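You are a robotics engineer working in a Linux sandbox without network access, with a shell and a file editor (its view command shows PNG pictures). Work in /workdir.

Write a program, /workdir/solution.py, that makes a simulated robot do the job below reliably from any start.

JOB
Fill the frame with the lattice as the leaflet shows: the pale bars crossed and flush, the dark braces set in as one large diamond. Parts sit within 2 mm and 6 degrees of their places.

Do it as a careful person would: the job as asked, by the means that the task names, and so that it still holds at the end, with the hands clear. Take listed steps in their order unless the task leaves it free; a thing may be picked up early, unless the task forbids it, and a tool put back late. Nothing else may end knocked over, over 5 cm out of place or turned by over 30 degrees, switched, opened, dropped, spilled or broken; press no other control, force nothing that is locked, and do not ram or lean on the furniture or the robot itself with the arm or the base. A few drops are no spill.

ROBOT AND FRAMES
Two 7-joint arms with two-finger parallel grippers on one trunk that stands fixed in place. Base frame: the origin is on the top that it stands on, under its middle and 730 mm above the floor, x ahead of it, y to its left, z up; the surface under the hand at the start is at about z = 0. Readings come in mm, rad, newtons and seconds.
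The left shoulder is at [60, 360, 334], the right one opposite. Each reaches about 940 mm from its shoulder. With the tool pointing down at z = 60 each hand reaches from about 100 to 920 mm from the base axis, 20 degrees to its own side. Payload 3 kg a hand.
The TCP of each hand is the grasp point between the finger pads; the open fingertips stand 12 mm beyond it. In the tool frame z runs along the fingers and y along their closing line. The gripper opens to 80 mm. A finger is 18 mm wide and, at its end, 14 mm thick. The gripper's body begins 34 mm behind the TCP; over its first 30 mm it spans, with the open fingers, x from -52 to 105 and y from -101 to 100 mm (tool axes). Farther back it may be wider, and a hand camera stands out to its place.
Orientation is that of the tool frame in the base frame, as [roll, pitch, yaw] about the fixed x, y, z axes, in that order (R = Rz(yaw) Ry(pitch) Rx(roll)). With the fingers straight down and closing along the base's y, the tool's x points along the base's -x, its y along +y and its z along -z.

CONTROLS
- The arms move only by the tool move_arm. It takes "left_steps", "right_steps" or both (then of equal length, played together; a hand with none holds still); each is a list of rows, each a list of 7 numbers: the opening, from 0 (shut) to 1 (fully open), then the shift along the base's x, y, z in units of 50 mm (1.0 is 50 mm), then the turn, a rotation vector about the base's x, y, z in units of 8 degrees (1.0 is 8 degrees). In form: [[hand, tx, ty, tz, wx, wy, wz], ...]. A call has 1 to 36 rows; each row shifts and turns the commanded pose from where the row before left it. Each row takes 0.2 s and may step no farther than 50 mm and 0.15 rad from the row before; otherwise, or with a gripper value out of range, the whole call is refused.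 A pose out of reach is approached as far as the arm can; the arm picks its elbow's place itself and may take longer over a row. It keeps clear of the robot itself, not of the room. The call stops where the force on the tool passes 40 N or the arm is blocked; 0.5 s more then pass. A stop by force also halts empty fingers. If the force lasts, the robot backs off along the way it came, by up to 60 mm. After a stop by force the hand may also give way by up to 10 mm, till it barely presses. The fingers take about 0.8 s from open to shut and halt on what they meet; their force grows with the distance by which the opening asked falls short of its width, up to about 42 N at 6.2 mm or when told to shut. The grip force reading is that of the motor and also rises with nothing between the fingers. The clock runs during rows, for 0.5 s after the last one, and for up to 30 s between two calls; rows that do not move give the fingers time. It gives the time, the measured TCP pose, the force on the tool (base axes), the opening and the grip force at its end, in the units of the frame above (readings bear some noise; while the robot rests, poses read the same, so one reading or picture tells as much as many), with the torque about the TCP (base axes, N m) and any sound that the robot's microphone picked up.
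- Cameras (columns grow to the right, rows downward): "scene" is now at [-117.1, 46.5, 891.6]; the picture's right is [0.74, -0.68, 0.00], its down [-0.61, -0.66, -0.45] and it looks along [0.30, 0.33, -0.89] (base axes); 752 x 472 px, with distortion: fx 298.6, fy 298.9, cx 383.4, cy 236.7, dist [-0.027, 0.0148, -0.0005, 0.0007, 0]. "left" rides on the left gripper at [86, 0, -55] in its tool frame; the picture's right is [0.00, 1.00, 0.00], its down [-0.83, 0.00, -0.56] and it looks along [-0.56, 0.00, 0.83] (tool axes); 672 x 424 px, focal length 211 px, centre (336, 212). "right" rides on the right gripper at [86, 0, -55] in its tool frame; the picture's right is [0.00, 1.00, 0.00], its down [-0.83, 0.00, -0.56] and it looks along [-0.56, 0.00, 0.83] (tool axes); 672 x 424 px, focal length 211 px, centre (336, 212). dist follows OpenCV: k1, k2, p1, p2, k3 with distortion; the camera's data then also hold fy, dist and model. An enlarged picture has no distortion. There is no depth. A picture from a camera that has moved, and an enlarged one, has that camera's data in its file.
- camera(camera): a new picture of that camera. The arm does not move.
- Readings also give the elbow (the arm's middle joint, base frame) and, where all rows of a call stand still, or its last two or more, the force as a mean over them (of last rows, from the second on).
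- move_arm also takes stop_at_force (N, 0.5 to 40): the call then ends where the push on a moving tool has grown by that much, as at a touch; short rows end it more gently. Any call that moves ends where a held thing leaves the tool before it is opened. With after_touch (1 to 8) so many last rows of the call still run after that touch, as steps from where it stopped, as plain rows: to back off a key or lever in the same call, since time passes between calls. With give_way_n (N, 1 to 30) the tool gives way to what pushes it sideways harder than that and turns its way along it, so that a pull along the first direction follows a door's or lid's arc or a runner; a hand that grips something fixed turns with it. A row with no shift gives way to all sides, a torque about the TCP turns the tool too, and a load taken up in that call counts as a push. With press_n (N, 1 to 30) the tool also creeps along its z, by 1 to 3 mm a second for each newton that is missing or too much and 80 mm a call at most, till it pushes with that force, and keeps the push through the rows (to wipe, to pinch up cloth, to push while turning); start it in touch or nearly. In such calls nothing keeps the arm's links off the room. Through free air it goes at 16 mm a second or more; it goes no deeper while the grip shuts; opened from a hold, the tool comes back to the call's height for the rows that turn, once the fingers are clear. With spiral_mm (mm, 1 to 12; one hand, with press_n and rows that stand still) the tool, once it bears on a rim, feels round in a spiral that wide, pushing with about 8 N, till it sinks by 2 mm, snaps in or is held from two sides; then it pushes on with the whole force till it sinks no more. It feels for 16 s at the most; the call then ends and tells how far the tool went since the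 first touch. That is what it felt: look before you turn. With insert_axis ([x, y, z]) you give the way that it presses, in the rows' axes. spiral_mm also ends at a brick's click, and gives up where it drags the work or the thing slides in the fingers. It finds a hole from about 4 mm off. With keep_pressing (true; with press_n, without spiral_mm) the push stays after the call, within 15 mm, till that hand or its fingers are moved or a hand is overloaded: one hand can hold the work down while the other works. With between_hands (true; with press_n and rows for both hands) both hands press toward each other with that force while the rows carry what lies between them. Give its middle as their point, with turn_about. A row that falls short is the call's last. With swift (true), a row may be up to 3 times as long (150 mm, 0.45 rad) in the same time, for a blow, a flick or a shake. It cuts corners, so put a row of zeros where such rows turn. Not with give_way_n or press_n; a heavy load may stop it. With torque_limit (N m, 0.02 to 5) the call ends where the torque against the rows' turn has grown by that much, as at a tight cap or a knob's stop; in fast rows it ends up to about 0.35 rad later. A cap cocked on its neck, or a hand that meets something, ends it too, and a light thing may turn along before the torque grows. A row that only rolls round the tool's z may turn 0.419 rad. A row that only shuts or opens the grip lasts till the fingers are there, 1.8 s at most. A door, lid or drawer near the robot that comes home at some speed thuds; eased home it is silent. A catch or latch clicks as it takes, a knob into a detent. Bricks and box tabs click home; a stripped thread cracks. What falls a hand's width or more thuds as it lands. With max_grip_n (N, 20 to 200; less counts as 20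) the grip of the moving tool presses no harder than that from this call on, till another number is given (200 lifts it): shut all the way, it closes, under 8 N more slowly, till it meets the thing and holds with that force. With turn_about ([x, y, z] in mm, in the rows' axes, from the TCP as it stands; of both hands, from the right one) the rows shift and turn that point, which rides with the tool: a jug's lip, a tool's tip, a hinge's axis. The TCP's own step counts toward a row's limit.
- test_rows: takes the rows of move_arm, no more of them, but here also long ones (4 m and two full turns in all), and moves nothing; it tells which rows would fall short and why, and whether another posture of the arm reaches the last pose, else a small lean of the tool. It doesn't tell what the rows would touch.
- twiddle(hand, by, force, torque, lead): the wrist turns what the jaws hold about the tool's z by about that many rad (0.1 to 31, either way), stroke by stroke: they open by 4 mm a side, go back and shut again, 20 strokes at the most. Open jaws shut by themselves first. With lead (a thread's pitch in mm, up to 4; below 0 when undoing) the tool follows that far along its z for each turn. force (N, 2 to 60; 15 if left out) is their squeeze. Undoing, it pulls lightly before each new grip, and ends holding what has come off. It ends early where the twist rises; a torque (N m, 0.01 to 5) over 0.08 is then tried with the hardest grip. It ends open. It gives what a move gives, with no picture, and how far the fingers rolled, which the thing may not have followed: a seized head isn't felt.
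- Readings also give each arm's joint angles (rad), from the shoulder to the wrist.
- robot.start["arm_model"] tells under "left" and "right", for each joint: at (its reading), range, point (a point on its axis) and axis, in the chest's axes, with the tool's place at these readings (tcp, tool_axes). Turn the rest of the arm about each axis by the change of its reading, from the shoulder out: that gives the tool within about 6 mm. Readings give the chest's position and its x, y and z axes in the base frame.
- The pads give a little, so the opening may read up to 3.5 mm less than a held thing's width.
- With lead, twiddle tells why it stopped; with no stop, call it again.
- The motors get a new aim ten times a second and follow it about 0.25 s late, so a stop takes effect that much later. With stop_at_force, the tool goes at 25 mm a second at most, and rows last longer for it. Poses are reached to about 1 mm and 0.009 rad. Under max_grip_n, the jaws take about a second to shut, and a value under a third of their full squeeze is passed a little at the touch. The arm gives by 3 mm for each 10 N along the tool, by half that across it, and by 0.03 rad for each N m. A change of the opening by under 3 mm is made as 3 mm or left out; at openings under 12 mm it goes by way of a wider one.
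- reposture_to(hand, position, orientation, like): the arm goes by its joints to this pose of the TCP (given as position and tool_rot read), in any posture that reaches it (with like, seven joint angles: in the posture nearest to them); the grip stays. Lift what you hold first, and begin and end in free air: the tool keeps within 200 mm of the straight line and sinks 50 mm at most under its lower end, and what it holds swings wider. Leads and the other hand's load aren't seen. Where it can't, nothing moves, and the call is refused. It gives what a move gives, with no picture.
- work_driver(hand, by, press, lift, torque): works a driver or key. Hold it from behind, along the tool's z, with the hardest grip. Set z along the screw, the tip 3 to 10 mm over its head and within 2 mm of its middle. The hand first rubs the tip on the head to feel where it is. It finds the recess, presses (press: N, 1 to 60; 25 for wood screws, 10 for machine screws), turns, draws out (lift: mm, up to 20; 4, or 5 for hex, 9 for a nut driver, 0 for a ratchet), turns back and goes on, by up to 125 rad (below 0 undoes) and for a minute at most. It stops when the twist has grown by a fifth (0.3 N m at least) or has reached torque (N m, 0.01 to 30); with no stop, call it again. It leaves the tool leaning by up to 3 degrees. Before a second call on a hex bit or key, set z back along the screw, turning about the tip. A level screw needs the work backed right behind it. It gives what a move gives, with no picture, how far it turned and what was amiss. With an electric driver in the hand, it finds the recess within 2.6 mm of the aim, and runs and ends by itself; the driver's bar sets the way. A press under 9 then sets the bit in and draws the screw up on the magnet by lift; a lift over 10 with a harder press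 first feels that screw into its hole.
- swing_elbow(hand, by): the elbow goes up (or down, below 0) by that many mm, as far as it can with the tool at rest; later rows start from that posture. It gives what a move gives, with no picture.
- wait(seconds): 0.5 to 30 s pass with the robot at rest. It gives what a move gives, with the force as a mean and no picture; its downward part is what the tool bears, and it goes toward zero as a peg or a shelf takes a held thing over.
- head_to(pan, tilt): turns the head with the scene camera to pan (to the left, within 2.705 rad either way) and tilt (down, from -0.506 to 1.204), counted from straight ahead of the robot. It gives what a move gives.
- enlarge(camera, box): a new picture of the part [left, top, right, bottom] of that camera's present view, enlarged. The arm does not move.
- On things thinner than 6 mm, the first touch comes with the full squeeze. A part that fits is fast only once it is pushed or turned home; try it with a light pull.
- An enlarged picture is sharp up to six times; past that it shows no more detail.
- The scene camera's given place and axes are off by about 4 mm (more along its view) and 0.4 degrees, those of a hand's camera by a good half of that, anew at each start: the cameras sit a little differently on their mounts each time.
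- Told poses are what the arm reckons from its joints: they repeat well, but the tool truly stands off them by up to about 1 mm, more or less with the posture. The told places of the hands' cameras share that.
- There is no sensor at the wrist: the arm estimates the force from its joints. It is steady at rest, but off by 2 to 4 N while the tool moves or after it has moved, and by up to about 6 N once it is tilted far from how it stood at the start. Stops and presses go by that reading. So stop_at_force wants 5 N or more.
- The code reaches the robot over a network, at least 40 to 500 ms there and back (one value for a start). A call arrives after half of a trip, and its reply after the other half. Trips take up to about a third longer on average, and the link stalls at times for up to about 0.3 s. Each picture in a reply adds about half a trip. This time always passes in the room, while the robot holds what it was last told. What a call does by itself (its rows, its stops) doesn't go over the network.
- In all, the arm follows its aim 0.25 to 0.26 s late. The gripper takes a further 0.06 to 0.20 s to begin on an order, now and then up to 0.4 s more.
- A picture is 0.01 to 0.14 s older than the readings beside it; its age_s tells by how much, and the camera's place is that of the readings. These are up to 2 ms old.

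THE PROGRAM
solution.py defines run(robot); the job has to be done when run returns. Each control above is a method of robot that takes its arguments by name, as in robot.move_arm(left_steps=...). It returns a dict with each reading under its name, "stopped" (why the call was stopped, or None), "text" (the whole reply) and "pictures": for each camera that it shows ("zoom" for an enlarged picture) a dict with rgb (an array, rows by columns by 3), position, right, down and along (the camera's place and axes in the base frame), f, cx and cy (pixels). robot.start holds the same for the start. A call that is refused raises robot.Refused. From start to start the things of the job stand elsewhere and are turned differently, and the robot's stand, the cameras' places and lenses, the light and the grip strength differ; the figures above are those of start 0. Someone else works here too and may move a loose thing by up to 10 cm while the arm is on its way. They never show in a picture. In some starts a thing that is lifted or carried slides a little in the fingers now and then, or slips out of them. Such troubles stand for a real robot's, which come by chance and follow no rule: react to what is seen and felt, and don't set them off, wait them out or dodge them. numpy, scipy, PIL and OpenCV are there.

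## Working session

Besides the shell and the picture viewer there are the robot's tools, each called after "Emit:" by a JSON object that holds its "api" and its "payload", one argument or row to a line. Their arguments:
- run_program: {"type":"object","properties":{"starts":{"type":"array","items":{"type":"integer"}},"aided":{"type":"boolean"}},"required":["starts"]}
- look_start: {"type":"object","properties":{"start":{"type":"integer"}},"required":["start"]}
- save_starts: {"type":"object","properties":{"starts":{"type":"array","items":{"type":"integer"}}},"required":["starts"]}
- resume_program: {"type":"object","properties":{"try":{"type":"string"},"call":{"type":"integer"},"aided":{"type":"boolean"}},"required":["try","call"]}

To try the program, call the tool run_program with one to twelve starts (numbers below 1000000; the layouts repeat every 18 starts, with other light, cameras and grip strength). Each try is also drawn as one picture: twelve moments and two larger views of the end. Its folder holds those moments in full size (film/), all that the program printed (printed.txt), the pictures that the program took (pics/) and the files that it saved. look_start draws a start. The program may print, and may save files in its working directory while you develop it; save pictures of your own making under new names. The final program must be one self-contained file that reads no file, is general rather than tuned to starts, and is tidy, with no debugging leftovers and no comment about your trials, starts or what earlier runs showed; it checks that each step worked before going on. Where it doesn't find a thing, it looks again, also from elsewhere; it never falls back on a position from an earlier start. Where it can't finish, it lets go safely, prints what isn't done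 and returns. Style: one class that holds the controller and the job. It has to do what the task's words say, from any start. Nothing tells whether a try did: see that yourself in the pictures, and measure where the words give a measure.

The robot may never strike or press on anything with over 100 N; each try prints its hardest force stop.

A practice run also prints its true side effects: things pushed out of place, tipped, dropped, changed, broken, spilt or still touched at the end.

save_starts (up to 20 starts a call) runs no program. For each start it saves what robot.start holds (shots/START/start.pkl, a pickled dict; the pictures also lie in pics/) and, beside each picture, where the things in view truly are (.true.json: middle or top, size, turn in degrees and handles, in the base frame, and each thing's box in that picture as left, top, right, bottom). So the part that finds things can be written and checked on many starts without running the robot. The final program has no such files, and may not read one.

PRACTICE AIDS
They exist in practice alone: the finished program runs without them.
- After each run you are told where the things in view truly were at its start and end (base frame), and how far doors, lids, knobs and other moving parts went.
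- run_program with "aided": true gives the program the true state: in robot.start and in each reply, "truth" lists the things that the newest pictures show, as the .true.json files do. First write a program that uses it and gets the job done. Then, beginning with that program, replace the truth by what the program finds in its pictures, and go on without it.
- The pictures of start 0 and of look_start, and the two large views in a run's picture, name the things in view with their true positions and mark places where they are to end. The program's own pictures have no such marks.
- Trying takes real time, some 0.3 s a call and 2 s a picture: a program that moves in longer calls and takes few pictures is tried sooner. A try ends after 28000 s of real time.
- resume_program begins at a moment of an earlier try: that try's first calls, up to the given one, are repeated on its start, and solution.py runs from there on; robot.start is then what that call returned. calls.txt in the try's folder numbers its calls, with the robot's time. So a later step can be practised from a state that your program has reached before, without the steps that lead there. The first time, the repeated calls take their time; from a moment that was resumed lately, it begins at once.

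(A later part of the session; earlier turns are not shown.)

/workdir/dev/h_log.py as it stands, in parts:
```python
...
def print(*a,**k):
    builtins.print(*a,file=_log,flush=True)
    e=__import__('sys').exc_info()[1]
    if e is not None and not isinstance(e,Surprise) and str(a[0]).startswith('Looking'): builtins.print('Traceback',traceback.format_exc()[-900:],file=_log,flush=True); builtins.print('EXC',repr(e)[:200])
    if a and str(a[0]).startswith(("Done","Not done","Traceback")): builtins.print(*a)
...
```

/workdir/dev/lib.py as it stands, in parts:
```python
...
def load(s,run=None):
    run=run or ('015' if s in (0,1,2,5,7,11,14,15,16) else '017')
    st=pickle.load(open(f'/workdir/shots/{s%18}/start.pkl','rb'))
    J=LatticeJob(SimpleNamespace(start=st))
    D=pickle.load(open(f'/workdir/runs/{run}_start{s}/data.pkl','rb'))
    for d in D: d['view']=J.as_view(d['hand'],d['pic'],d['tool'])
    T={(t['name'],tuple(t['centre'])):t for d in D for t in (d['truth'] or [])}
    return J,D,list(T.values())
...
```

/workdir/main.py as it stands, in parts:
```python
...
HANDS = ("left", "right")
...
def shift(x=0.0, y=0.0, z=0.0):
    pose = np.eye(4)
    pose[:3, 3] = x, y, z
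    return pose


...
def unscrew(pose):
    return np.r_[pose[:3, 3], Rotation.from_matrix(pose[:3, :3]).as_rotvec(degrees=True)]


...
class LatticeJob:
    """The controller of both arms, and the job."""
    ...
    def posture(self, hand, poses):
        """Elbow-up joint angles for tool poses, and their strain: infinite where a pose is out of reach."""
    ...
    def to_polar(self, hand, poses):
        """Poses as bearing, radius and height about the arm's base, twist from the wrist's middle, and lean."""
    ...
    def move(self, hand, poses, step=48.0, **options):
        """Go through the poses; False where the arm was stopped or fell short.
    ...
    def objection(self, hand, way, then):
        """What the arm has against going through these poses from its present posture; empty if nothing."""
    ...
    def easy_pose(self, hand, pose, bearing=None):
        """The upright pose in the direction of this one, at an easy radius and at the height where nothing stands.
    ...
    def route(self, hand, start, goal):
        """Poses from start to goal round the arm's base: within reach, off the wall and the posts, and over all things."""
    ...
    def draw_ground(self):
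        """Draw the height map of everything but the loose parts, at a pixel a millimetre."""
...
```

```bash
cd /workdir; cat src/70_skills.py
```

```text
    # ------------------------------------------------------------------ handling

    def lower(self, hand, pose, force, step=4.0):
        """Go down to a pose gently; gives by how much a touch ended it early."""
        self.move(hand, [pose], step=step, stop_at_force=force)
        return self.tool(hand)[2, 3] - pose[2, 3] if self.state["stopped"] else 0.0

    def lift(self, hand, height=HOVER):
        top = shift(z=height) @ self.aim[hand]
        for _ in range(2):
            if self.move(hand, [shift(z=min(6, top[2, 3] - self.aim[hand][2, 3])) @ self.aim[hand], top], step=12.0):
                return

    def ease_into(self, hand, pose):
        """Come to a pose from a little way off, since the arm leaves out very small moves."""
        return self.move(hand, [shift(z=4) @ pose @ turn(1, 1, 1), pose], step=12.0)

    def look_at(self, hand, part):
        """Refine a part's pose from just above it; False where it is not there, or not lying as was thought."""
        spread = (5, 0.05, 5, 0.05, 4, 0.05) if self.lies_flat(part.pose) else (5, 5, 0.05, 0.05, 0.05, 4)
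        slides = np.arange(-24, 25, 8) if part.kind == "bar" else [0]
        view = self.photo(hand, WIDE)
        pose, share = max((self.fit_lengthwise(part.kind, part.pose, slides, [view], spread, reaches)
                           for reaches in ((6, 3, 1.5, 1), (2, 1))), key=lambda fit: fit[1])
        off = unscrew(inverse(part.pose) @ pose)
        self.note("look", part.kind, off, share)
        if share < 0.4 or length(off[:3] * [0.2 if part.kind == "bar" else 1, 1, 1]) > 6:
            return False
        part.pose = pose
        self.draw_parts()
        return True

    def pick(self, plan):
        """Take the planned part and lift it; False where the plan has to be made anew."""
        hand, part, row = plan.hand, plan.part, [plan.row]
        flat = self.lies_flat(part.pose)
        table = self.grips[part.kind, flat]
        self.gap[hand] = table.gap[plan.row]
        (pose,), *_ = self.grasps(hand, part, row)
        if not self.travel(hand, shift(z=HOVER) @ pose, then=[pose]):
            return False
        part.tries += 1
        if not self.look_at(hand, part):
            self.doubts.append(part.pose[:2, 3])
            raise Surprise(f"a {part.kind} is not where it was")
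        (pose,), (cost,), _ = self.grasps(hand, part, row)
        if cost == np.inf:
            part.tries -= 0.7
            return False
        self.missed.append(pose)  # till the part is up
        self.ease_into(hand, shift(z=22) @ pose)
        if self.lower(hand, pose, 8) > 2.5:
            raise Surprise(f"the fingers met something above a {part.kind}")
        self.set_gap(hand, 0.0, 20 if table.width[plan.row] > TALL else 200)
        nominal = inverse(table.grip[plan.row])
        seat = self.seat(part.pose)
        slid = unscrew(inverse(self.tool(hand)) @ seat @ table.approach[plan.row])
        self.held[hand] = SimpleNamespace(kind=part.kind, flat=flat, width=table.width[plan.row], pose=inverse(seat) @ part.pose,
                                          seat=screw(slid * [1, 0, 1, 0, 1, 0]) @ nominal, square=table.skew[plan.row] == 0)
        self.take_off_map(part)
        self.check_hold(hand)
        self.lift(hand)
        self.missed.pop()
        return True

    def let_go(self, hand, gap):
        self.held[hand] = None
        self.set_gap(hand, gap)

    def set_down(self, hand, places):
        """Stand or lay the held part on a free spot, where it can be taken with a better grip.

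        A bar that is the wrong way up for these places is tipped over onto its face.
        """
        held = self.held[hand]
        for _ in range(4):
            pose = self.resting_place(hand, places)
            if pose is not None and self.travel(hand, shift(z=HOVER) @ pose, then=[pose]):
                break
        else:
            raise Surprise(f"there is no way to set down a {held.kind}")
        if not self.suits(held, places[0]):
            self.move(hand, [shift(z=12) @ pose @ held.seat @ turn(x=22) @ inverse(held.seat)], step=12.0, stop_at_force=10)
            self.let_go(hand, 44.0)
            raise Surprise("a bar had to be laid down")
        self.move(hand, [shift(z=12) @ pose], step=12.0, stop_at_force=10)
        early = self.lower(hand, shift(z=-4) @ pose, 6) - 4
        self.let_go(hand, held.width + 12)
        self.lift(hand)
        if early > 6:
            raise Surprise(f"a {held.kind} was set down on something")
        line = levelled(pose @ held.seat)
        seat = line @ shift(z=self.heights(self.ground, line[:3, 3]) + (THICK if held.flat else TALL) / 2)
        self.parts.append(SimpleNamespace(kind=held.kind, pose=seat @ held.pose, tries=0))
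        self.draw_parts()

    def hand_over(self, giver, place):
        """Pass a flat part to the other hand, which takes it by its faces; gives the hand that then holds it."""
        held, taker = self.held[giver], HANDS[giver == "left"]
        (spot,) = self.taking_spots(held.kind, inverse(held.seat)[None])
        if np.isnan(spot):
            return giver
        for _ in range(4):
            meeting = self.meeting(giver, place, spot)
            if meeting is None:
                break
            give, take, roll = meeting
            self.gap[taker] = 24.0
            if not self.travel(giver, give) or not self.travel(taker, take @ shift(z=-90), then=[take], alone=False):
                continue
            if not self.move(taker, [take @ shift(z=-25), take], step=10.0, stop_at_force=8):
                self.move(taker, [take @ shift(z=-90)])
                break
            self.set_gap(taker, 0.0)
            if not 2 < self.state[taker + "_finger_gap"] < THICK + 2:
                self.set_gap(taker, 24.0)
                self.move(taker, [take @ shift(z=-90)])
                break
            seat = inverse(take) @ give @ held.seat @ turn(x=roll)
            self.held[taker] = SimpleNamespace(kind=held.kind, flat=False, width=THICK, seat=seat,
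                                               pose=turn(x=-roll) @ held.pose, square=False)
            self.let_go(giver, 30.0)
            self.move(giver, [give @ shift(z=-20), give @ shift(z=-90)], step=15.0)
            return taker
        self.unpassed.append((giver, inverse(held.seat)))
        return giver

    def rub(self, hand, start, moves, force=7):
        """Set the shut fingertips on a thing and draw it along under a light push; False where the arm can't."""
        self.gap[hand] = 0.0
        if not self.travel(hand, shift(z=HOVER) @ start, then=[start, moves[-1] @ start]):
            return False
        self.lower(hand, shift(z=6) @ start, 8)
        self.lower(hand, shift(z=-8) @ start, 5, step=1.0)
        touch = self.aim[hand]
        way = [move @ touch for move in moves]
        step = 3.0 if length(way[-1][:3, 3] - touch[:3, 3]) > 25 else 1.2
        self.move(hand, [touch] * 5 + way, step, press_n=force, insert_axis=[0, 0, -1])
        self.aim[hand], self.readings[hand] = self.tool(hand), 0
        self.note("rub", touch[2, 3] - start[2, 3], self.tool(hand)[:3, 3] - way[-1][:3, 3], self.state[hand + "_force"])
        self.lift(hand)
        return True

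    def rub_highest(self, spots, moves):
        """Rub on the highest of these spots that is handy."""
        options = []
        for hand, spot in itertools.product(HANDS, spots):
            starts, cost = self.touches(shift(*spot))
            cost += self.reach(hand, starts, 0.0, 1.0)[1] + self.reach(hand, moves[-1] @ starts, 0.0, 1.0)[1]
            options.append((cost.min() - 2 * spot[2] + 3 * self.parked[hand], hand, starts[cost.argmin()]))
        for cost, hand, start in sorted(options, key=lambda option: option[0])[:6]:
            if cost < np.inf and self.rub(hand, start, moves):
                return

    def shove(self, hand, start, move):
        """Set the shut fingertips down behind a part and push it along; False where the arm can't."""
        self.gap[hand] = 0.0
        if not self.travel(hand, shift(z=HOVER) @ start, then=[start, move @ start]):
            return False
        self.ease_into(hand, shift(z=22) @ start)
        for _ in range(3 if self.lower(hand, start, 8) < 2.5 else 0):
            if self.move(hand, [move @ start], step=2.0, stop_at_force=9):
                break
        self.note("shove", start[:3, 3], move[:3, 3], self.tool(hand)[:3, 3] - (move @ start)[:3, 3])
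        self.lift(hand)
        return True

    def drag(self, parts, places):
        """Slide one of these parts, which no grip can take, out into the open; False where there is no way."""
        for part in parts:
            self.take_off_map(part)
            ways = list(itertools.islice(self.slides(part, places), 4))
            self.parts.append(part)
            self.draw_parts()
            for hand, start, move, pushing in ways:
                if self.shove(hand, start, move) if pushing else self.rub(hand, start, [move], 11):
                    self.slid.append((part.pose[:3, 3], move[:3, 3], pushing))
                    self.doubts.append((move @ part.pose)[:2, 3])
                    self.survey()
                    return True
        return False

    def reseat(self, frame):
        """Draw the frame, which has ridden up on its cleats, back by its high side, and on downhill against the others."""
        back = shift(*6 * frame[:2, 2] / length(frame[:2, 2])) @ self.frame @ inverse(levelled(frame))
        self.rub_highest(carry(frame, RIM + [0, 0, TOP_Z]), [back])

    def coax(self, place, proud, sweep):
        """Rub the higher half of a bar that has caught towards its low end and from side to side, till it drops in."""
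        seat, side = levelled(self.frame @ place.pose), math.copysign(1, proud[1] - proud[0])
        along = side * np.array([0.37, 0.12]) * LENGTH["bar"]
        spots = np.c_[along, [0, 0], TOP_Z + np.mean(proud) + along * (proud[1] - proud[0]) / (0.74 * LENGTH["bar"])]
        moves = [seat @ shift(x * side, y) @ inverse(seat) for x, y in ((-6, 0), (-8, sweep), (-11, -sweep), (-13, 0))]
        self.rub_highest(carry(seat, spots), moves)

    def measure(self, hand, target):
        """From above its place: the frame's pose, and the held part's seat in the hand, out of one picture.

        The part is held back a little, so that its end shows against the floor.
        """
        held = self.held[hand]
        for back in HELD_BACK[held.kind]:
            self.ease_into(hand, target @ shift(-np.sign(held.seat[0, 0]) * back, 0, TALL + 5) @ inverse(held.seat))
            view = self.photo(hand, AHEAD)
            frame = self.fit_frame(view, self.frame, (3, 3, 0.5, 0.1, 0.1, 1), (30, 15, 8, 4))
            pose, share = self.fit_lengthwise(held.kind, view.tool @ held.seat, (0, -5, 5, -10, 10, -16, 16, -22, 22), [view],
                                              (3, 0.5, 0.2, 0.3, 0.1, 0.4), (3.5, 1.5, 0.8, 0.5), fingers=view.tool)
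            end = grid(np.sign(held.seat[0, 0]) * (LENGTH[held.kind] / 2 + np.array([-2.5, 2.5])), [0], (-7, 7))
            within, beyond = np.fmin(*self.sample(view, self.likeness(view, "held"), carry(pose, end)).reshape(2, 2).T)
            self.note("measure", frame is not None and unscrew(inverse(self.frame) @ frame), unscrew(inverse(view.tool @ held.seat) @ pose), within - beyond, share)
            if frame is not None and share > 0.35 and within - beyond > 0.1:
                held.seat = inverse(view.tool) @ pose
                return frame
        raise Surprise(f"the {held.kind} in the hand, or the frame, is not to be made out")

    def beside(self, hand, target):
        """Tool poses that hold the part on top of the frame beside its place, on the side with more room.

        In the first, its long end is as far out as the arm allows, so that it lands on top even if it has sagged.
        """
        held = self.held[hand]
        sides = [target @ shift(0, side * (12 if held.kind == "bar" else 7), TALL) for side in (-1, 1)]
        side = max(sides, key=lambda side: min(length(side[:2, 3] - arm.base) for arm in self.arms.values()))
        outs = -np.sign(held.seat[0, 0]) * LENGTH[held.kind] * np.array([0, 0.03, 0.06, 0.1, 0.13])
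        poses = np.array([side @ shift(out) @ inverse(held.seat) for out in outs])
        free = np.cumprod(self.reach(hand, poses, 0.0, 10.0)[1] < np.inf).sum()
        return poses[max(free - 2, 0)], poses[0]

    def level(self, hand, target):
        """Rest the held part on top of the frame, so that it comes to sit level in the fingers.

        Should it slide deeper into them, the next one is rested less firmly.
        """
        held, (beyond, beside) = self.held[hand], self.beside(hand, target)
        height = max(14, self.aim[hand][2, 3] - beside[2, 3])
        if not self.move(hand, [shift(z=height) @ beyond, shift(z=14) @ beyond, shift(z=14) @ beside], step=12.0):
            raise Surprise(f"the {hand} hand is held up over the frame")
        self.lower(hand, shift(z=-16) @ beside, self.firmness, step=self.firmness / 5.4)
        rest = self.tool(hand) @ held.seat
        deeper = TOP_Z + TALL / 2 - rest[2, 3]
        self.note("level", -deeper, self.state[hand + "_force"], self.firmness)
        if deeper > 3:
            self.firmness = max(0.6 * self.firmness, 6.0)
        if not -7 < deeper < (7 if held.kind == "bar" else 4.5):
            raise Surprise(f"a {held.kind} has slid in the fingers, or the top of the frame is not there")
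        held.seat = inverse(self.tool(hand)) @ levelled(rest) @ shift(z=TOP_Z + TALL / 2)

    def enter(self, hand, target, upper):
        """Lower the held part into its place, as deep as leaves the fingers room to open; False where it catches.

        One end goes in first, and is then slid up to the wall before it, so that the other end clears its own.
        An upper bar that has entered at all stays in, since it may be wedged and would take the frame along.
        """
        held = self.held[hand]
        rise = self.reach(hand, (target @ inverse(held.seat))[None], 15.0, 10.0)[2][0]
        proud = rise + min(rise, 0.8)
        dip = math.degrees(6.2 / LENGTH[held.kind])
        steps = [(-1.3, TALL + 6, dip), (-1.3, TALL - 0.5, dip), (1.2, TALL - 0.5, dip), (1.2, TALL - 3.5, 0),
                 (0.2, max(TALL - 6, proud), 0), (0.2, proud, 0)]
        ways = [np.array([target @ shift(end * along, 0, up - TALL / 2) @ turn(y=end * angle) @ shift(z=TALL / 2)
                          @ inverse(held.seat) for along, up, angle in steps])
                for end in np.sign(held.seat[0, 0]) * np.array([1, -1, 0])]
        poses = next((way for way in ways if self.reach(hand, way[1:2], held.width, 0.0)[1][0] < np.inf), ways[-1])
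        if not self.ease_into(hand, poses[0]):
            self.refused.append((hand, poses[-1]))
            raise Surprise(f"the {hand} hand can't bring its {held.kind} over its place")
        self.move(hand, poses[1:], step=2.0, stop_at_force=14)
        early = self.tool(hand)[2, 3] - poses[-1][2, 3]
        self.note("insert", early, unscrew(inverse(poses[-1]) @ self.tool(hand)), self.state[hand + "_force"], proud)
        return early < TALL - 2 if upper else early < 1.6 and self.state[hand + "_force"][2] < 6.5

    def insert(self, hand, places):
        """Set the held part into one of these places and press it flush; False where this grip does not allow that."""
        held = self.held[hand]
        (cost,), ((place, target),) = self.insertions(hand, places, inverse(held.seat)[None])
        if cost == np.inf or held.flat or not held.square or not self.suits(held, place):
            return False
        beyond, beside = self.beside(hand, target)
        (end,), *_ = self.reach(hand, (target @ inverse(held.seat))[None], 15.0, 10.0)
        if not self.travel(hand, shift(z=HOVER - TALL) @ beyond, then=[shift(z=14) @ beyond, beside, end]):
            return False
        place.tries += 1
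        inside = inverse(self.frame) @ target
        for _ in range(3):
            self.level(hand, target)
            target = self.measure(hand, target) @ inside
            if self.enter(hand, target, upper=place.step == 3):
                self.let_go(hand, 15.0)
                self.lift(hand, 30)
                self.press(place, FLUSH)
                return True
            self.lift(hand, 30)
        raise Surprise(f"a {held.kind} does not go into its place")

    def push(self, spots, force):
        """Push with shut fingertips on the first handy one of these spots of the lattice, and then on the rim nearby.

        Gives how much higher than the rim the spot feels, and the rim than it should.
        """
        options = []
        for hand, (rank, spot) in itertools.product(HANDS, enumerate(spots)):
            touches, cost = self.touches(self.frame @ shift(*spot[:2], TOP_Z))
            cost += self.reach(hand, touches, 0.0, 1.0)[1] + 6 * rank + 10 * self.parked[hand]
            cost += np.abs(self.to_polar(hand, touches) - self.to_polar(hand, self.aim[hand][None]))[:, 3] / 60
            ways = (RIM - spot)[:, :2] @ self.frame[:2, :2].T
            for row in np.argsort(cost)[:12]:
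                seconds = np.array([shift(*way) @ touches[row] for way in ways])
                total = cost[row] + self.reach(hand, seconds, 0.0, 1.0)[1] + length(ways, axis=1) / 30
                options.append((total.min(), hand, [touches[row], seconds[total.argmin()]]))
        for cost, hand, pair in sorted(options, key=lambda option: option[0])[:30]:
            self.gap[hand] = 0.0
            if cost < np.inf and self.travel(hand, shift(z=24) @ pair[0], then=[shift(z=-6) @ pose for pose in pair]):
                heights = []
                for touch in pair:
                    self.move(hand, [shift(z=24) @ touch, shift(z=20) @ touch], step=12.0)
                    if not self.lower(hand, shift(z=2) @ touch, force, step=1.5):
                        self.lower(hand, shift(z=-11) @ touch, force, step=0.5)
                    heights.append(self.tool(hand)[2, 3])
                    self.lift(hand, 24)
                self.note("press", heights[0] - heights[1], heights[1] - pair[1][2, 3], hand, cost, pair[0][:2, 3], pair[1][:2, 3])
                return heights[0] - heights[1], heights[1] - pair[1][2, 3]
        raise Surprise("no finger can get at the lattice")

    def press(self, place, tolerance):
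        """Push a part home and feel whether it is flush: a bar on both halves, a brace on its middle.

        What has gone in but sticks is coaxed and pushed harder.
        """
        place.done = place.doubted = False
        shares = np.array([0.37, 0.12, -0.12]) * LENGTH[place.kind]
        halves = [carry(levelled(place.pose), grid(side * shares, [0], [0])) for side in (-1, 1)]
        checks = halves if place.kind == "bar" else [[place.pose[:3, 3]]]
        proud, rim = zip(*(self.push(spots, 10) for spots in checks))
        for sweep in (4, 6, 8) if place.kind == "bar" else [0]:
            if max(proud) > tolerance and min(proud) < TALL - 4:
                if place.kind == "bar":
                    self.coax(place, proud, sweep)
                for spots in halves if place.kind == "brace" else ():
                    self.push(spots, 20)
                proud, rim = zip(*(self.push(spots, 20) for spots in checks))
        if np.abs(proud).max() > tolerance:
            raise Surprise(f"a {place.kind} is not flush")
        place.done = True
        self.draw_ground()
        if max(rim) > RAISED:
            raise Surprise("the frame feels too high")

    def press_fallen(self, places):
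        """Press home a loose part that already stands in one of these places; False where there is none."""
        for part, place in itertools.product(self.parts, places):
            off = inverse(self.frame @ place.pose) @ part.pose
            entered = abs(off[2, 3]) + abs(off[2, 0]) * LENGTH[part.kind] / 2 < (9 if part.kind == "bar" else 13)
            in_place = entered and length(off[:2, 3]) < 3 and abs(off[0, 0]) > 0.99 and abs(off[2, 2]) > 0.97
            if in_place and self.suits(part, place) and place.pressed < 2:
                place.pressed += 1
                self.take_off_map(part)
                self.press(place, FLUSH + 0.6)
                return True
        return False
```

```bash
cd /workdir; cat src/80_job.py src/99_tail.py; cat dev/h_log.py; ls runs/054_start247; grep -n -i "N" runs/054_start247/calls.txt | grep -i stop | head
```

```text
    # ------------------------------------------------------------------- the job

    def tasks(self, missing):
        """What to try next, as parts with the places of one step: first what lies in the way, then what is due.

        Flat bars are kept for when too few stand the right way up, and the others for when there is none else.
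        """
        for part in [part for part in self.parts if self.in_the_way(part)]:
            places = [place for place in missing if self.suits(part, place)] or missing
            yield [part], [place for place in places if place.step == places[0].step]
        due = [place for place in missing if place.step == missing[0].step]
        alike = [part for part in self.parts if part.kind == due[0].kind]
        suited = [part for part in alike if self.suits(part, due[0])]
        standing = [part for part in suited if not self.lies_flat(part.pose)]
        if len(standing) >= len(due):
            yield standing, due
        yield suited or alike * (len(alike) == sum(place.kind == due[0].kind for place in missing)), due

    def advance(self, missing):
        """Bring one part into its place, or a step nearer to that."""
        if self.press_fallen(missing):
            return
        for parts, places in self.tasks(missing):
            plan = self.plan(parts, places)
            self.note("plan", plan and (plan.hand, plan.part.kind, unscrew(plan.part.pose), plan.row, plan.cost))
            if plan and self.pick(plan):
                hand = self.hand_over(plan.hand, places[0]) if self.held[plan.hand].flat else plan.hand
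                if places[0] is not missing[0] or not self.insert(hand, places):
                    self.set_down(hand, places)
            if plan or self.drag(parts, places):
                return
        raise Surprise(f"no {missing[0].kind} is within reach")

    def free_hands(self):
        """Put down whatever is held, on a free spot or else right where it is, and lift the hands off the work."""
        for hand in HANDS:
            held = self.held[hand]
            if held:
                try:
                    self.lift(hand)
                    self.set_down(hand, [place for place in self.places if self.suits(held, place)])
                except Surprise:
                    if self.held[hand]:
                        self.lower(hand, shift(z=-self.aim[hand][2, 3]) @ self.aim[hand], 6)
                        self.let_go(hand, held.width + 12)
            if not self.parked[hand] and self.aim[hand][2, 3] < 200:
                if self.state[hand + "_finger_gap"] > max(2, self.gap[hand] + 2):
                    self.set_gap(hand, min(self.state[hand + "_finger_gap"] + 10, FULL_GAP))
                self.lift(hand)

    def look_round(self):
        """Find the frame, unless it is known, and then the parts."""
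        self.free_hands()
        uncalibrated = [hand for hand in HANDS if hand not in self.tint]
        if self.overview is None or uncalibrated:
            for hand in HANDS:
                self.park(hand)
            self.find_frame()
            for hand in uncalibrated:
                self.calibrate(hand)
        self.survey()

    def work(self):
        """Do the leaflet's steps in their order, and look round anew after each surprise."""
        idle, fewest, informed, inspected = 0, len(self.places), False, False
        while idle < PATIENCE:
            missing = [place for place in self.places if not place.done]
            doubted = [place for place in self.places if place.doubted]
            idle, fewest = (0, len(missing)) if len(missing) < fewest else (idle + 1, fewest)
            try:
                if not informed:
                    self.look_round()
                    informed = True
                elif doubted and not any(self.in_the_way(part) for part in self.parts):
                    self.press(doubted[0], FLUSH + 0.6)
                elif missing:
                    self.advance(missing)
                elif inspected:
                    return
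                else:
                    self.inspect()
                    inspected = True
            except Exception as trouble:
                print(f"Looking again: {trouble}.")
                informed = inspected = False

    def run(self):
        try:
            self.work()
        finally:
            with contextlib.suppress(Surprise, self.robot.Refused):
                self.free_hands()
                for hand in HANDS:
                    self.park(hand)
        missing = [place.kind for place in self.places if not place.done]
        print(f"Not done: {missing.count('bar')} bars and {missing.count('brace')} braces are not in." if missing else "Done.")


def run(robot):
    LatticeJob(robot).run()

import pickle, builtins, traceback, time as _time
np.set_printoptions(suppress=True,precision=1,linewidth=200)
_log=open("log.txt","w")
def print(*a,**k):
    builtins.print(*a,file=_log,flush=True)
    e=__import__('sys').exc_info()[1]
    if e is not None and not isinstance(e,Surprise) and str(a[0]).startswith('Looking'): builtins.print('Traceback',traceback.format_exc()[-900:],file=_log,flush=True); builtins.print('EXC',repr(e)[:200])
    if a and str(a[0]).startswith(("Done","Not done","Traceback")): builtins.print(*a)
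class Dev(LatticeJob):
    n=0; truth=[]
    def note(self,*v):
        if v[0] in LENGTH or v[0]=='check' and not v[2]: return
        def f(x):
            if isinstance(x,(float,np.floating)): return '%.2f'%x
            if isinstance(x,(tuple,list)): return '('+' '.join(f(y) for y in x)+')'
            if isinstance(x,np.ndarray): return '['+' '.join('%.1f'%y for y in x.ravel())+']'
            return str(x)
        print('%4.0f #%d'%(self.state['time'],self.n),*[f(x) for x in v])
    def photo(self,hand,box=None):
        r=self.robot.camera(camera=hand) if box is None else self.robot.enlarge(camera=hand,box=box)
        p=list(r['pictures'].values())[0]; self.n+=1; self.truth=r.get('truth') or []
        ok,jpg=cv2.imencode('.png',p['rgb'])
        pickle.dump(dict(hand=hand,pic={**p,'rgb':None},png=jpg,truth=r.get('truth'),tool=self.tool(hand),
             job={k:getattr(self,k) for k in ('frame','parts','leaflet_foot','mount','tint','held','places')}),open('v%03d.pkl'%self.n,'wb'))
        return self.as_view(hand,p,self.tool(hand))
    def near(self,P):
        T=[t for t in self.truth if t['name'] in('notched bar','pointed brace')]
        if T:
            t=min(T,key=lambda t:length(t['centre']-P)); return (np.array(t['centre'])-P,t['yaw'],t['tilt'])
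    def measure(self,hand,t):
        r=super().measure(hand,t)
        if self.truth: self.note('   truth-held',self.near((self.tool(hand)@self.held[hand].seat)[:3,3]))
        return r
    def survey(self):
        super().survey(); self.note('survey',[sum(p.kind==k for p in self.parts) for k in LENGTH],unscrew(self.frame))
    def travel(self,hand,goal,*a,**k):
        r=super().travel(hand,goal,*a,**k)
        if not r: self.note('REFUSED',hand,unscrew(goal))
        return r
    def move(self,hand,poses,*a,**k):
        r=super().move(hand,poses,*a,**k)
        if not r: self.note('   stop',hand,str(self.state['stopped']).replace('the force on the tool','F').replace('stopped in ','')[:150 if 'force on' not in str(self.state['stopped']) else 34],self.tool(hand)[:3,3]-poses[-1][:3,3],self.state[hand+'_force'])
        elif not k.get('stop_at_force') and not k.get('press_n') and length(self.tool(hand)[:3,3]-poses[-1][:3,3])>2.2: self.note('   short',hand,__import__('sys')._getframe(1).f_code.co_name,__import__('sys')._getframe(2).f_code.co_name,self.tool(hand)[:3,3]-poses[-1][:3,3],self.state[hand+'_force'],self.readings[hand])
        return r
    def set_down(self,hand,places):
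        super().set_down(hand,places); self.note('set_down',hand,self.parts[-1].pose[:3,3])
    def hand_over(self,giver,place):
        r=super().hand_over(giver,place); self.note('hand_over',giver,r); return r
def run(robot):
    try: Dev(robot).run()
    except Exception: print(traceback.format_exc())
calls.txt
film
film.png
log.txt
pics
printed.txt
solution.py
v001.pkl
v002.pkl
v003.pkl
v004.pkl
v005.pkl
v006.pkl
v007.pkl
v008.pkl
v009.pkl
v010.pkl
v011.pkl
v012.pkl
v013.pkl
v014.pkl
v015.pkl
v016.pkl
v017.pkl
v018.pkl
v019.pkl
v020.pkl
v021.pkl
v022.pkl
v023.pkl
v024.pkl
v025.pkl
v026.pkl
v027.pkl
v028.pkl
v029.pkl
v030.pkl
v031.pkl
v032.pkl
v033.pkl
v034.pkl
v035.pkl
v036.pkl
v037.pkl
v038.pkl
v039.pkl
v040.pkl
v041.pkl
v042.pkl
v043.pkl
v044.pkl
v045.pkl
v046.pkl
v047.pkl
v048.pkl
v049.pkl
v050.pkl
v051.pkl
v052.pkl
v053.pkl
v054.pkl
v055.pkl
v056.pkl
v057.pkl
v058.pkl
v059.pkl
v060.pkl
v061.pkl
```

```bash
cd /workdir; cat runs/054_start247/printed.txt | tail; awk '{print}' runs/054_start247/calls.txt | head -5; grep -n -i -E "stop|forc" runs/054_start247/calls.txt | head -5; awk '{for(i=1;i<=NF;i++) if ($i+0>960 && $i+0<1020 && i<5 && i>1) {print; break}}' runs/054_start247/calls.txt | cut -c1-260 | head -50
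```

```text
Done.
1 1.5 s move_arm
2 4.3 s reposture_to
3 6.0 s move_arm
4 8.8 s reposture_to
5 12.3 s reposture_to
529 960.1 s move_arm
530 961.3 s move_arm
531 965.0 s move_arm
532 968.4 s reposture_to
533 970.4 s reposture_to
534 970.6 s test_rows
535 973.2 s move_arm
536 974.4 s move_arm
537 976.1 s move_arm
538 983.9 s move_arm
539 991.7 s move_arm
540 999.4 s move_arm
541 1001.4 s move_arm
542 1003.1 s move_arm
543 1003.2 s test_rows
544 1004.9 s move_arm
545 1005.7 s move_arm
546 1008.5 s reposture_to
547 1008.6 s test_rows
548 1008.6 s test_rows
549 1012.5 s move_arm
550 1018.1 s move_arm
```

```bash
cd /workdir; grep -n "stop" runs/054_start247/log.txt | awk '{print}' | cut -c1-200 | grep -v "changed" ; echo; grep -n "" runs/054_start247/log.txt | awk '$2>950 && $2<1140' | cut -c1-200
```

```text
149:1005 #45    stop left None [16.6 -6.0 -210.3] (-0.40 -0.10 0.20)
150:1006 #45    stop left None [15.2 -5.8 -208.8] (-0.20 -0.90 0.30)
152:1012 #45    stop left None [133.9 -18.5 472.6] (1.60 -0.50 0.20)

144: 951 #45    stop right row 13 (right hand): F changed by  [0.3 0.8 10.8] (1.30 -2.00 2.40)
145: 960 #45    stop right row 13 (right hand): F changed by  [0.5 -0.2 10.7] (0.40 -1.80 0.40)
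146: 961 #45 press 0.10 -0.30 right 3.84 [316.0 280.2] [316.1 251.6]
147: 961 #45 plan None
```

View /workdir/runs/054_start247/film.png

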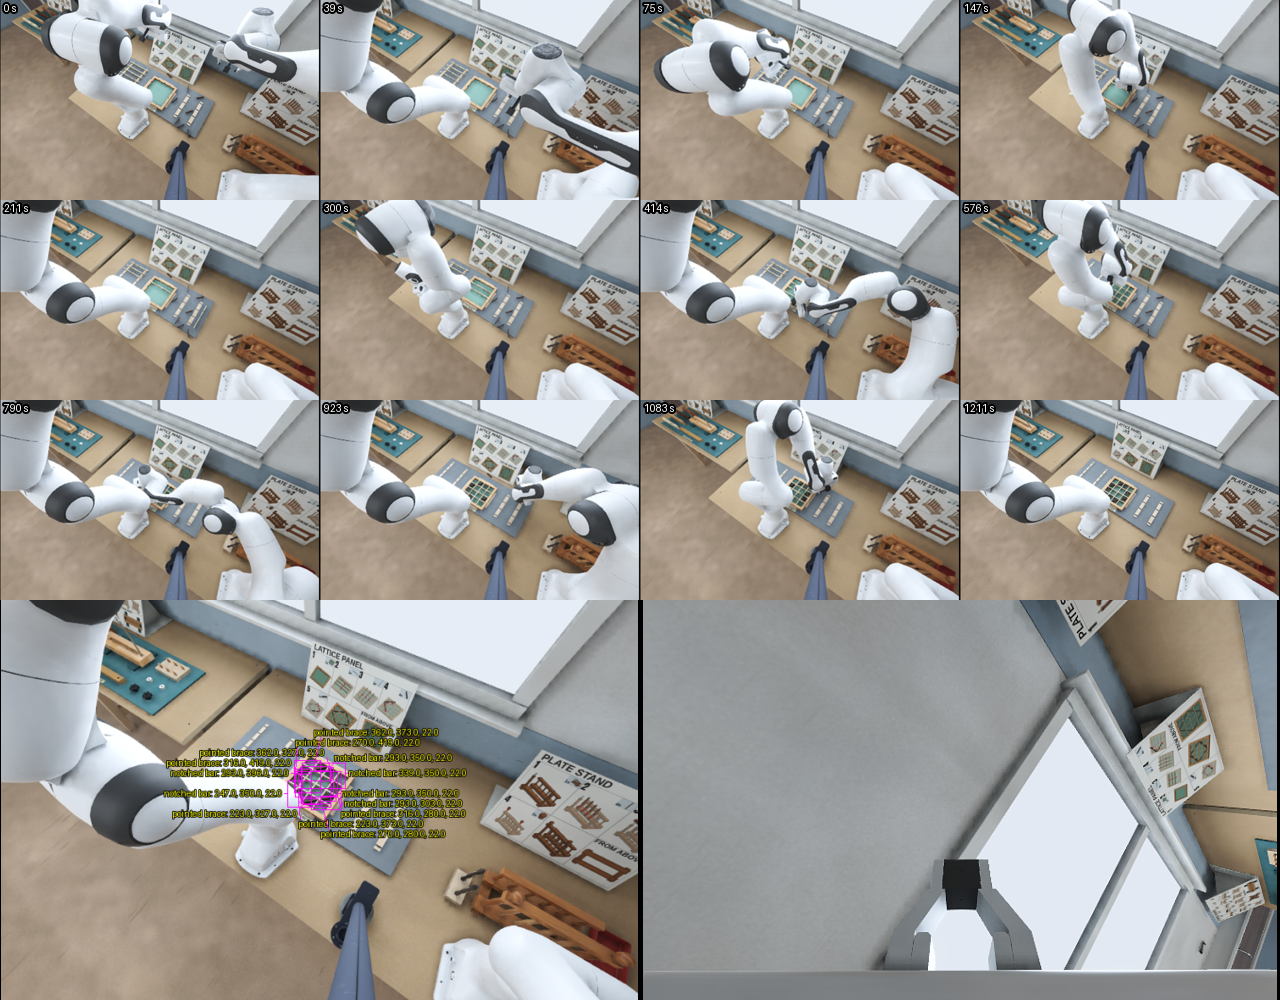

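```bash
cd /workdir; cp solution.py dev/sol_054.py; cat > solution.py <<'E'
def run(robot):
    s = robot.start
    print(s.get("text"))
    print({k: v for k, v in s.items() if k.startswith("left")})
E
```

```text
(no output)
```

Emit:
{"api": "resume_program", "payload": {
  "try": "054_start247",
  "call": 546
}}

```text
start 247: the program ran to its end; ended at 1013 s after 0 calls; force stops 1, the hardest at 40 N; side effects: lattice leaflet is still touched; picture: runs/055_start247/film.png
truly, at the start (base frame, mm): notched bar middle [284.0, 620.0, 19.0], turned -90.0 degrees; notched bar middle [326.0, 620.0, 19.0], turned -90.0 degrees; notched bar middle [368.0, 620.0, 19.0], turned -90.0 degrees; notched bar middle [410.0, 620.0, 19.0], turned -90.0 degrees; pointed brace middle [429.0, 67.0, 19.0], turned -45.0 degrees; pointed brace middle [482.0, 367.0, 3.0], turned -107.0 degrees; pointed brace middle [445.0, 176.0, 19.0], turned 23.0 degrees; pointed brace middle [308.0, 212.0, 19.0], turned 164.0 degrees; pointed brace middle [151.0, 12.0, 19.0], turned -146.0 degrees; pointed brace middle [185.0, 116.0, 19.0], turned 176.0 degrees; pointed brace middle [166.0, 79.0, 19.0], turned 148.0 degrees; pointed brace middle [288.0, 80.0, 19.0], turned 143.0 degrees; lattice panel leaflet middle [593.0, 377.0, 133.0], turned -89.0 degrees; lattice frame middle [293.0, 350.0, 20.0], turned -90.0 degrees; lattice panel parts board middle [305.0, 350.0, 8.0], turned -90.0 degrees; split spindle middle [266.0, -235.0, 82.0], turned 10.0 degrees
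truly, at the end (base frame, mm): notched bar middle [247.0, 350.0, 22.0], turned -90.0 degrees; notched bar middle [293.0, 350.0, 22.0], turned 90.0 degrees; notched bar middle [340.0, 350.0, 22.0], turned -90.0 degrees; notched bar middle [293.0, 304.0, 22.0], turned 180.0 degrees; notched bar middle [293.0, 350.0, 22.0], turned 180.0 degrees; notched bar middle [293.0, 396.0, 22.0], turned 180.0 degrees; pointed brace middle [317.0, 281.0, 22.0], turned -135.0 degrees; pointed brace middle [483.0, 144.0, 3.0], turned -104.0 degrees; pointed brace middle [363.0, 327.0, 22.0], turned 45.0 degrees; pointed brace middle [317.0, 419.0, 22.0], turned 135.0 degrees; pointed brace middle [270.0, 281.0, 22.0], turned 135.0 degrees; pointed brace middle [270.0, 419.0, 22.0], turned -135.0 degrees; pointed brace middle [363.0, 373.0, 22.0], turned 135.0 degrees; lattice panel leaflet middle [606.0, 388.0, 134.0], turned -90.0 degrees; lattice panel parts board middle [305.0, 350.0, 8.0], turned -90.0 degrees; lattice frame middle [293.0, 350.0, 20.0], turned -90.0 degrees
time: 1012.7
left_position: [593.4, 301.4, 186.6]
left_tool_rot: [-3.107, 0.653, 2.976]
left_force: [-0.2, -0.3, 2.1]
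left_moment: [0.05, -0.1, 0.12]
left_finger_gap: 0.0
left_grip_force: 0.0
left_joint angles: [-0.009, 0.206, 0.255, 2.244, 2.271, -0.068, -2.243]
left_elbow: [203.0, 340.1, 627.0]
right_position: [328.3, -360.4, 889.4]
right_tool_rot: [-2.37, 0.607, -2.099]
right_force: [2.1, 0.1, 1.2]
right_moment: [-0.26, 0.16, 0.18]
right_finger_gap: 0.0
right_grip_force: 19.6
right_joint angles: [0.016, -0.799, -0.003, 1.597, -0.01, 1.401, -0.78]
right_elbow: [-109.1, -362.9, 614.0]
chest position: [-0.0, -0.1, 334.0]
chest axes: [[1.0, 0.0, 0.0], [0.0, 1.0, 0.0], [0.0, 0.0, 1.0]]
head pan, tilt: [0.583, 1.11]
stops so far: 1, the hardest at 40 N
stopped (left hand): the force on the tool passed its limit at 40 N (the readings are from after the stop); the commanded pose is now the measured one
{'left_position': [593.4, 301.4, 186.6], 'left_tool_rot': [-3.107, 0.653, 2.976], 'left_force': [-0.2, -0.3, 2.1], 'left_moment': [0.05, -0.1, 0.12], 'left_finger_gap': 0.0, 'left_grip_force': 0.0, 'left_joint angles': [-0.009, 0.206, 0.255, 2.244, 2.271, -0.068, -2.243], 'left_elbow': [203.0, 340.1, 627.0]}
```

```bash
cd /workdir; cat main.py > solution.py; cat >> solution.py <<'E'

import pickle
np.set_printoptions(suppress=True,precision=2,linewidth=200)
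class Rob:
    def __init__(s,r): s.r=r; s.start=r.start; s.Refused=r.Refused
    def __getattr__(s,n):
        def f(**k):
            r=getattr(s.r,n)(**k)
            t=r['text']
            print('>>',n,len(k.get('left_steps',[])), r.get('left_position'), r.get('left_joint angles'), '|', t[t.find('head pan'):][:700] if n!='test_rows' else t[:900])
            return r
        return f
def run(robot):
    s=robot.start
    print(s['left_position'],s['left_tool_rot'],s['left_joint angles'])
    print('arm_model' in s)
    j=LatticeJob(Rob(robot))
    d=pickle.load(open('/workdir/runs/054_start247/v045.pkl','rb'))['job']
    for k,v in d.items(): setattr(j,k,v)
    j.held={h:None for h in HANDS}; j.parts=[]; j.draw_ground(); j.gap['left']=0.0
    print(j.to_polar('left',j.aim['left'][None]), j.posture('left',j.aim['left']))
    print(j.arms['left'].low,j.arms['left'].high)
    easy=j.easy_pose('left',j.aim['left'])
    way=j.route('left',j.aim['left'],easy)
    for w in way: print(unscrew(w), j.posture('left',w))
    j.objection('left',way,[])
    j.objection('left',[shift(z=300)@j.aim['left']],[])
    j.move('left',way)
E
```

```text
(no output)
```

Emit:
{"api": "resume_program", "payload": {
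  "try": "054_start247",
  "call": 542
}}

```text
start 247: the program ran to its end; ended at 1011 s after 3 calls; force stops 0; side effects: none; picture: runs/056_start247/film.png
truly, at the start (base frame, mm): notched bar middle [284.0, 620.0, 19.0], turned -90.0 degrees; notched bar middle [326.0, 620.0, 19.0], turned -90.0 degrees; notched bar middle [368.0, 620.0, 19.0], turned -90.0 degrees; notched bar middle [410.0, 620.0, 19.0], turned -90.0 degrees; pointed brace middle [429.0, 67.0, 19.0], turned -45.0 degrees; pointed brace middle [482.0, 367.0, 3.0], turned -107.0 degrees; pointed brace middle [445.0, 176.0, 19.0], turned 23.0 degrees; pointed brace middle [308.0, 212.0, 19.0], turned 164.0 degrees; pointed brace middle [151.0, 12.0, 19.0], turned -146.0 degrees; pointed brace middle [185.0, 116.0, 19.0], turned 176.0 degrees; pointed brace middle [166.0, 79.0, 19.0], turned 148.0 degrees; pointed brace middle [288.0, 80.0, 19.0], turned 143.0 degrees; lattice panel leaflet middle [593.0, 377.0, 133.0], turned -89.0 degrees; lattice frame middle [293.0, 350.0, 20.0], turned -90.0 degrees; lattice panel parts board middle [305.0, 350.0, 8.0], turned -90.0 degrees; split spindle middle [266.0, -235.0, 82.0], turned 10.0 degrees
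truly, at the end (base frame, mm): notched bar middle [247.0, 350.0, 22.0], turned -90.0 degrees; notched bar middle [293.0, 350.0, 22.0], turned 90.0 degrees; notched bar middle [340.0, 350.0, 22.0], turned -90.0 degrees; notched bar middle [293.0, 304.0, 22.0], turned 180.0 degrees; notched bar middle [293.0, 350.0, 22.0], turned 180.0 degrees; notched bar middle [293.0, 396.0, 22.0], turned 180.0 degrees; pointed brace middle [317.0, 281.0, 22.0], turned -135.0 degrees; pointed brace middle [483.0, 144.0, 3.0], turned -104.0 degrees; pointed brace middle [363.0, 327.0, 22.0], turned 45.0 degrees; pointed brace middle [317.0, 419.0, 22.0], turned 135.0 degrees; pointed brace middle [224.0, 373.0, 22.0], turned -134.0 degrees; pointed brace middle [270.0, 281.0, 22.0], turned 135.0 degrees; pointed brace middle [270.0, 419.0, 22.0], turned -135.0 degrees; pointed brace middle [363.0, 373.0, 22.0], turned 135.0 degrees; lattice panel leaflet middle [593.0, 377.0, 133.0], turned -89.0 degrees; lattice panel parts board middle [305.0, 350.0, 8.0], turned -90.0 degrees
[483.8, 185.7, 60.8] [-3.142, 0.314, 3.14] [0.384, 0.473, 0.276, 2.33, 1.847, -0.314, -1.286]
True
[[-22.34 458.21  60.8   67.26   0.02 -17.99]] (array([[ 0.87,  0.38, -0.42,  2.67, -0.02, -0.15,  0.52]]), array([0.18]))
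[-2.86 -1.73 -2.86  0.62 -2.86 -0.58 -3.65] [2.86 1.73 2.86 3.04 2.86 3.12 2.08]
[483.8  185.7   60.8    0.12 162.01   0.01] (array([[ 0.87,  0.38, -0.42,  2.67, -0.02, -0.15,  0.52]]), array([0.18]))
[480.54 187.04 100.7    0.13 164.26   0.01] (array([[ 0.34,  0.19, -0.06,  2.63, -0.85,  0.08,  1.12]]), array([0.15]))
[477.28 188.38 140.6    0.13 166.51   0.01] (array([[ 0.36,  0.05, -0.01,  2.69, -0.4 ,  0.2 ,  0.74]]), array([0.12]))
[474.02 189.72 180.5    0.13 168.76   0.01] (array([[ 0.39, -0.08, -0.  ,  2.68, -0.21,  0.37,  0.57]]), array([0.1]))
[470.76 191.06 220.4    0.13 171.     0.01] (array([[ 0.4 , -0.19, -0.  ,  2.65, -0.12,  0.54,  0.49]]), array([0.08]))
[467.5  192.4  260.3    0.13 173.25   0.01] (array([[ 0.4 , -0.27, -0.  ,  2.6 , -0.07,  0.71,  0.45]]), array([0.05]))
[464.23 193.74 300.2    0.13 175.5    0.  ] (array([[ 0.4 , -0.33, -0.  ,  2.53, -0.04,  0.87,  0.42]]), array([0.03]))
[460.97 195.08 340.1    0.14 177.75   0.  ] (array([[ 0.4 , -0.37, -0.  ,  2.45, -0.02,  1.03,  0.4 ]]), array([0.02]))
[457.71 196.42 380.     0.14 180.     0.  ] (array([[ 0.39, -0.39, -0.  ,  2.35, -0.  ,  1.18,  0.39]]), array([0.01]))
[457.71 196.42 380.     0.14 180.     0.  ] (array([[ 0.39, -0.39, -0.  ,  2.35, -0.  ,  1.18,  0.39]]), array([0.01]))
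>> test_rows 10 None None | left hand would fall short: row 4, 5, 6, 7, 8, 9 (row 4: joint 5, 6 at its end (1 is at the shoulder); short by 11.0 mm and 0.017 rad; another posture of the arm reaches the last pose)
>> test_rows 1 None None | left hand would fall short: row 1 (row 1: joint 5, 6 at its end (1 is at the shoulder); short by 145.0 mm and 0.0 rad; another posture of the arm reaches the last pose)
>> move_arm 10 [474.3, 189.9, 169.0] [0.311, 0.298, 0.187, 2.105, 2.85, -0.571, -2.424] | head pan, tilt: [0.583, 1.11]
```

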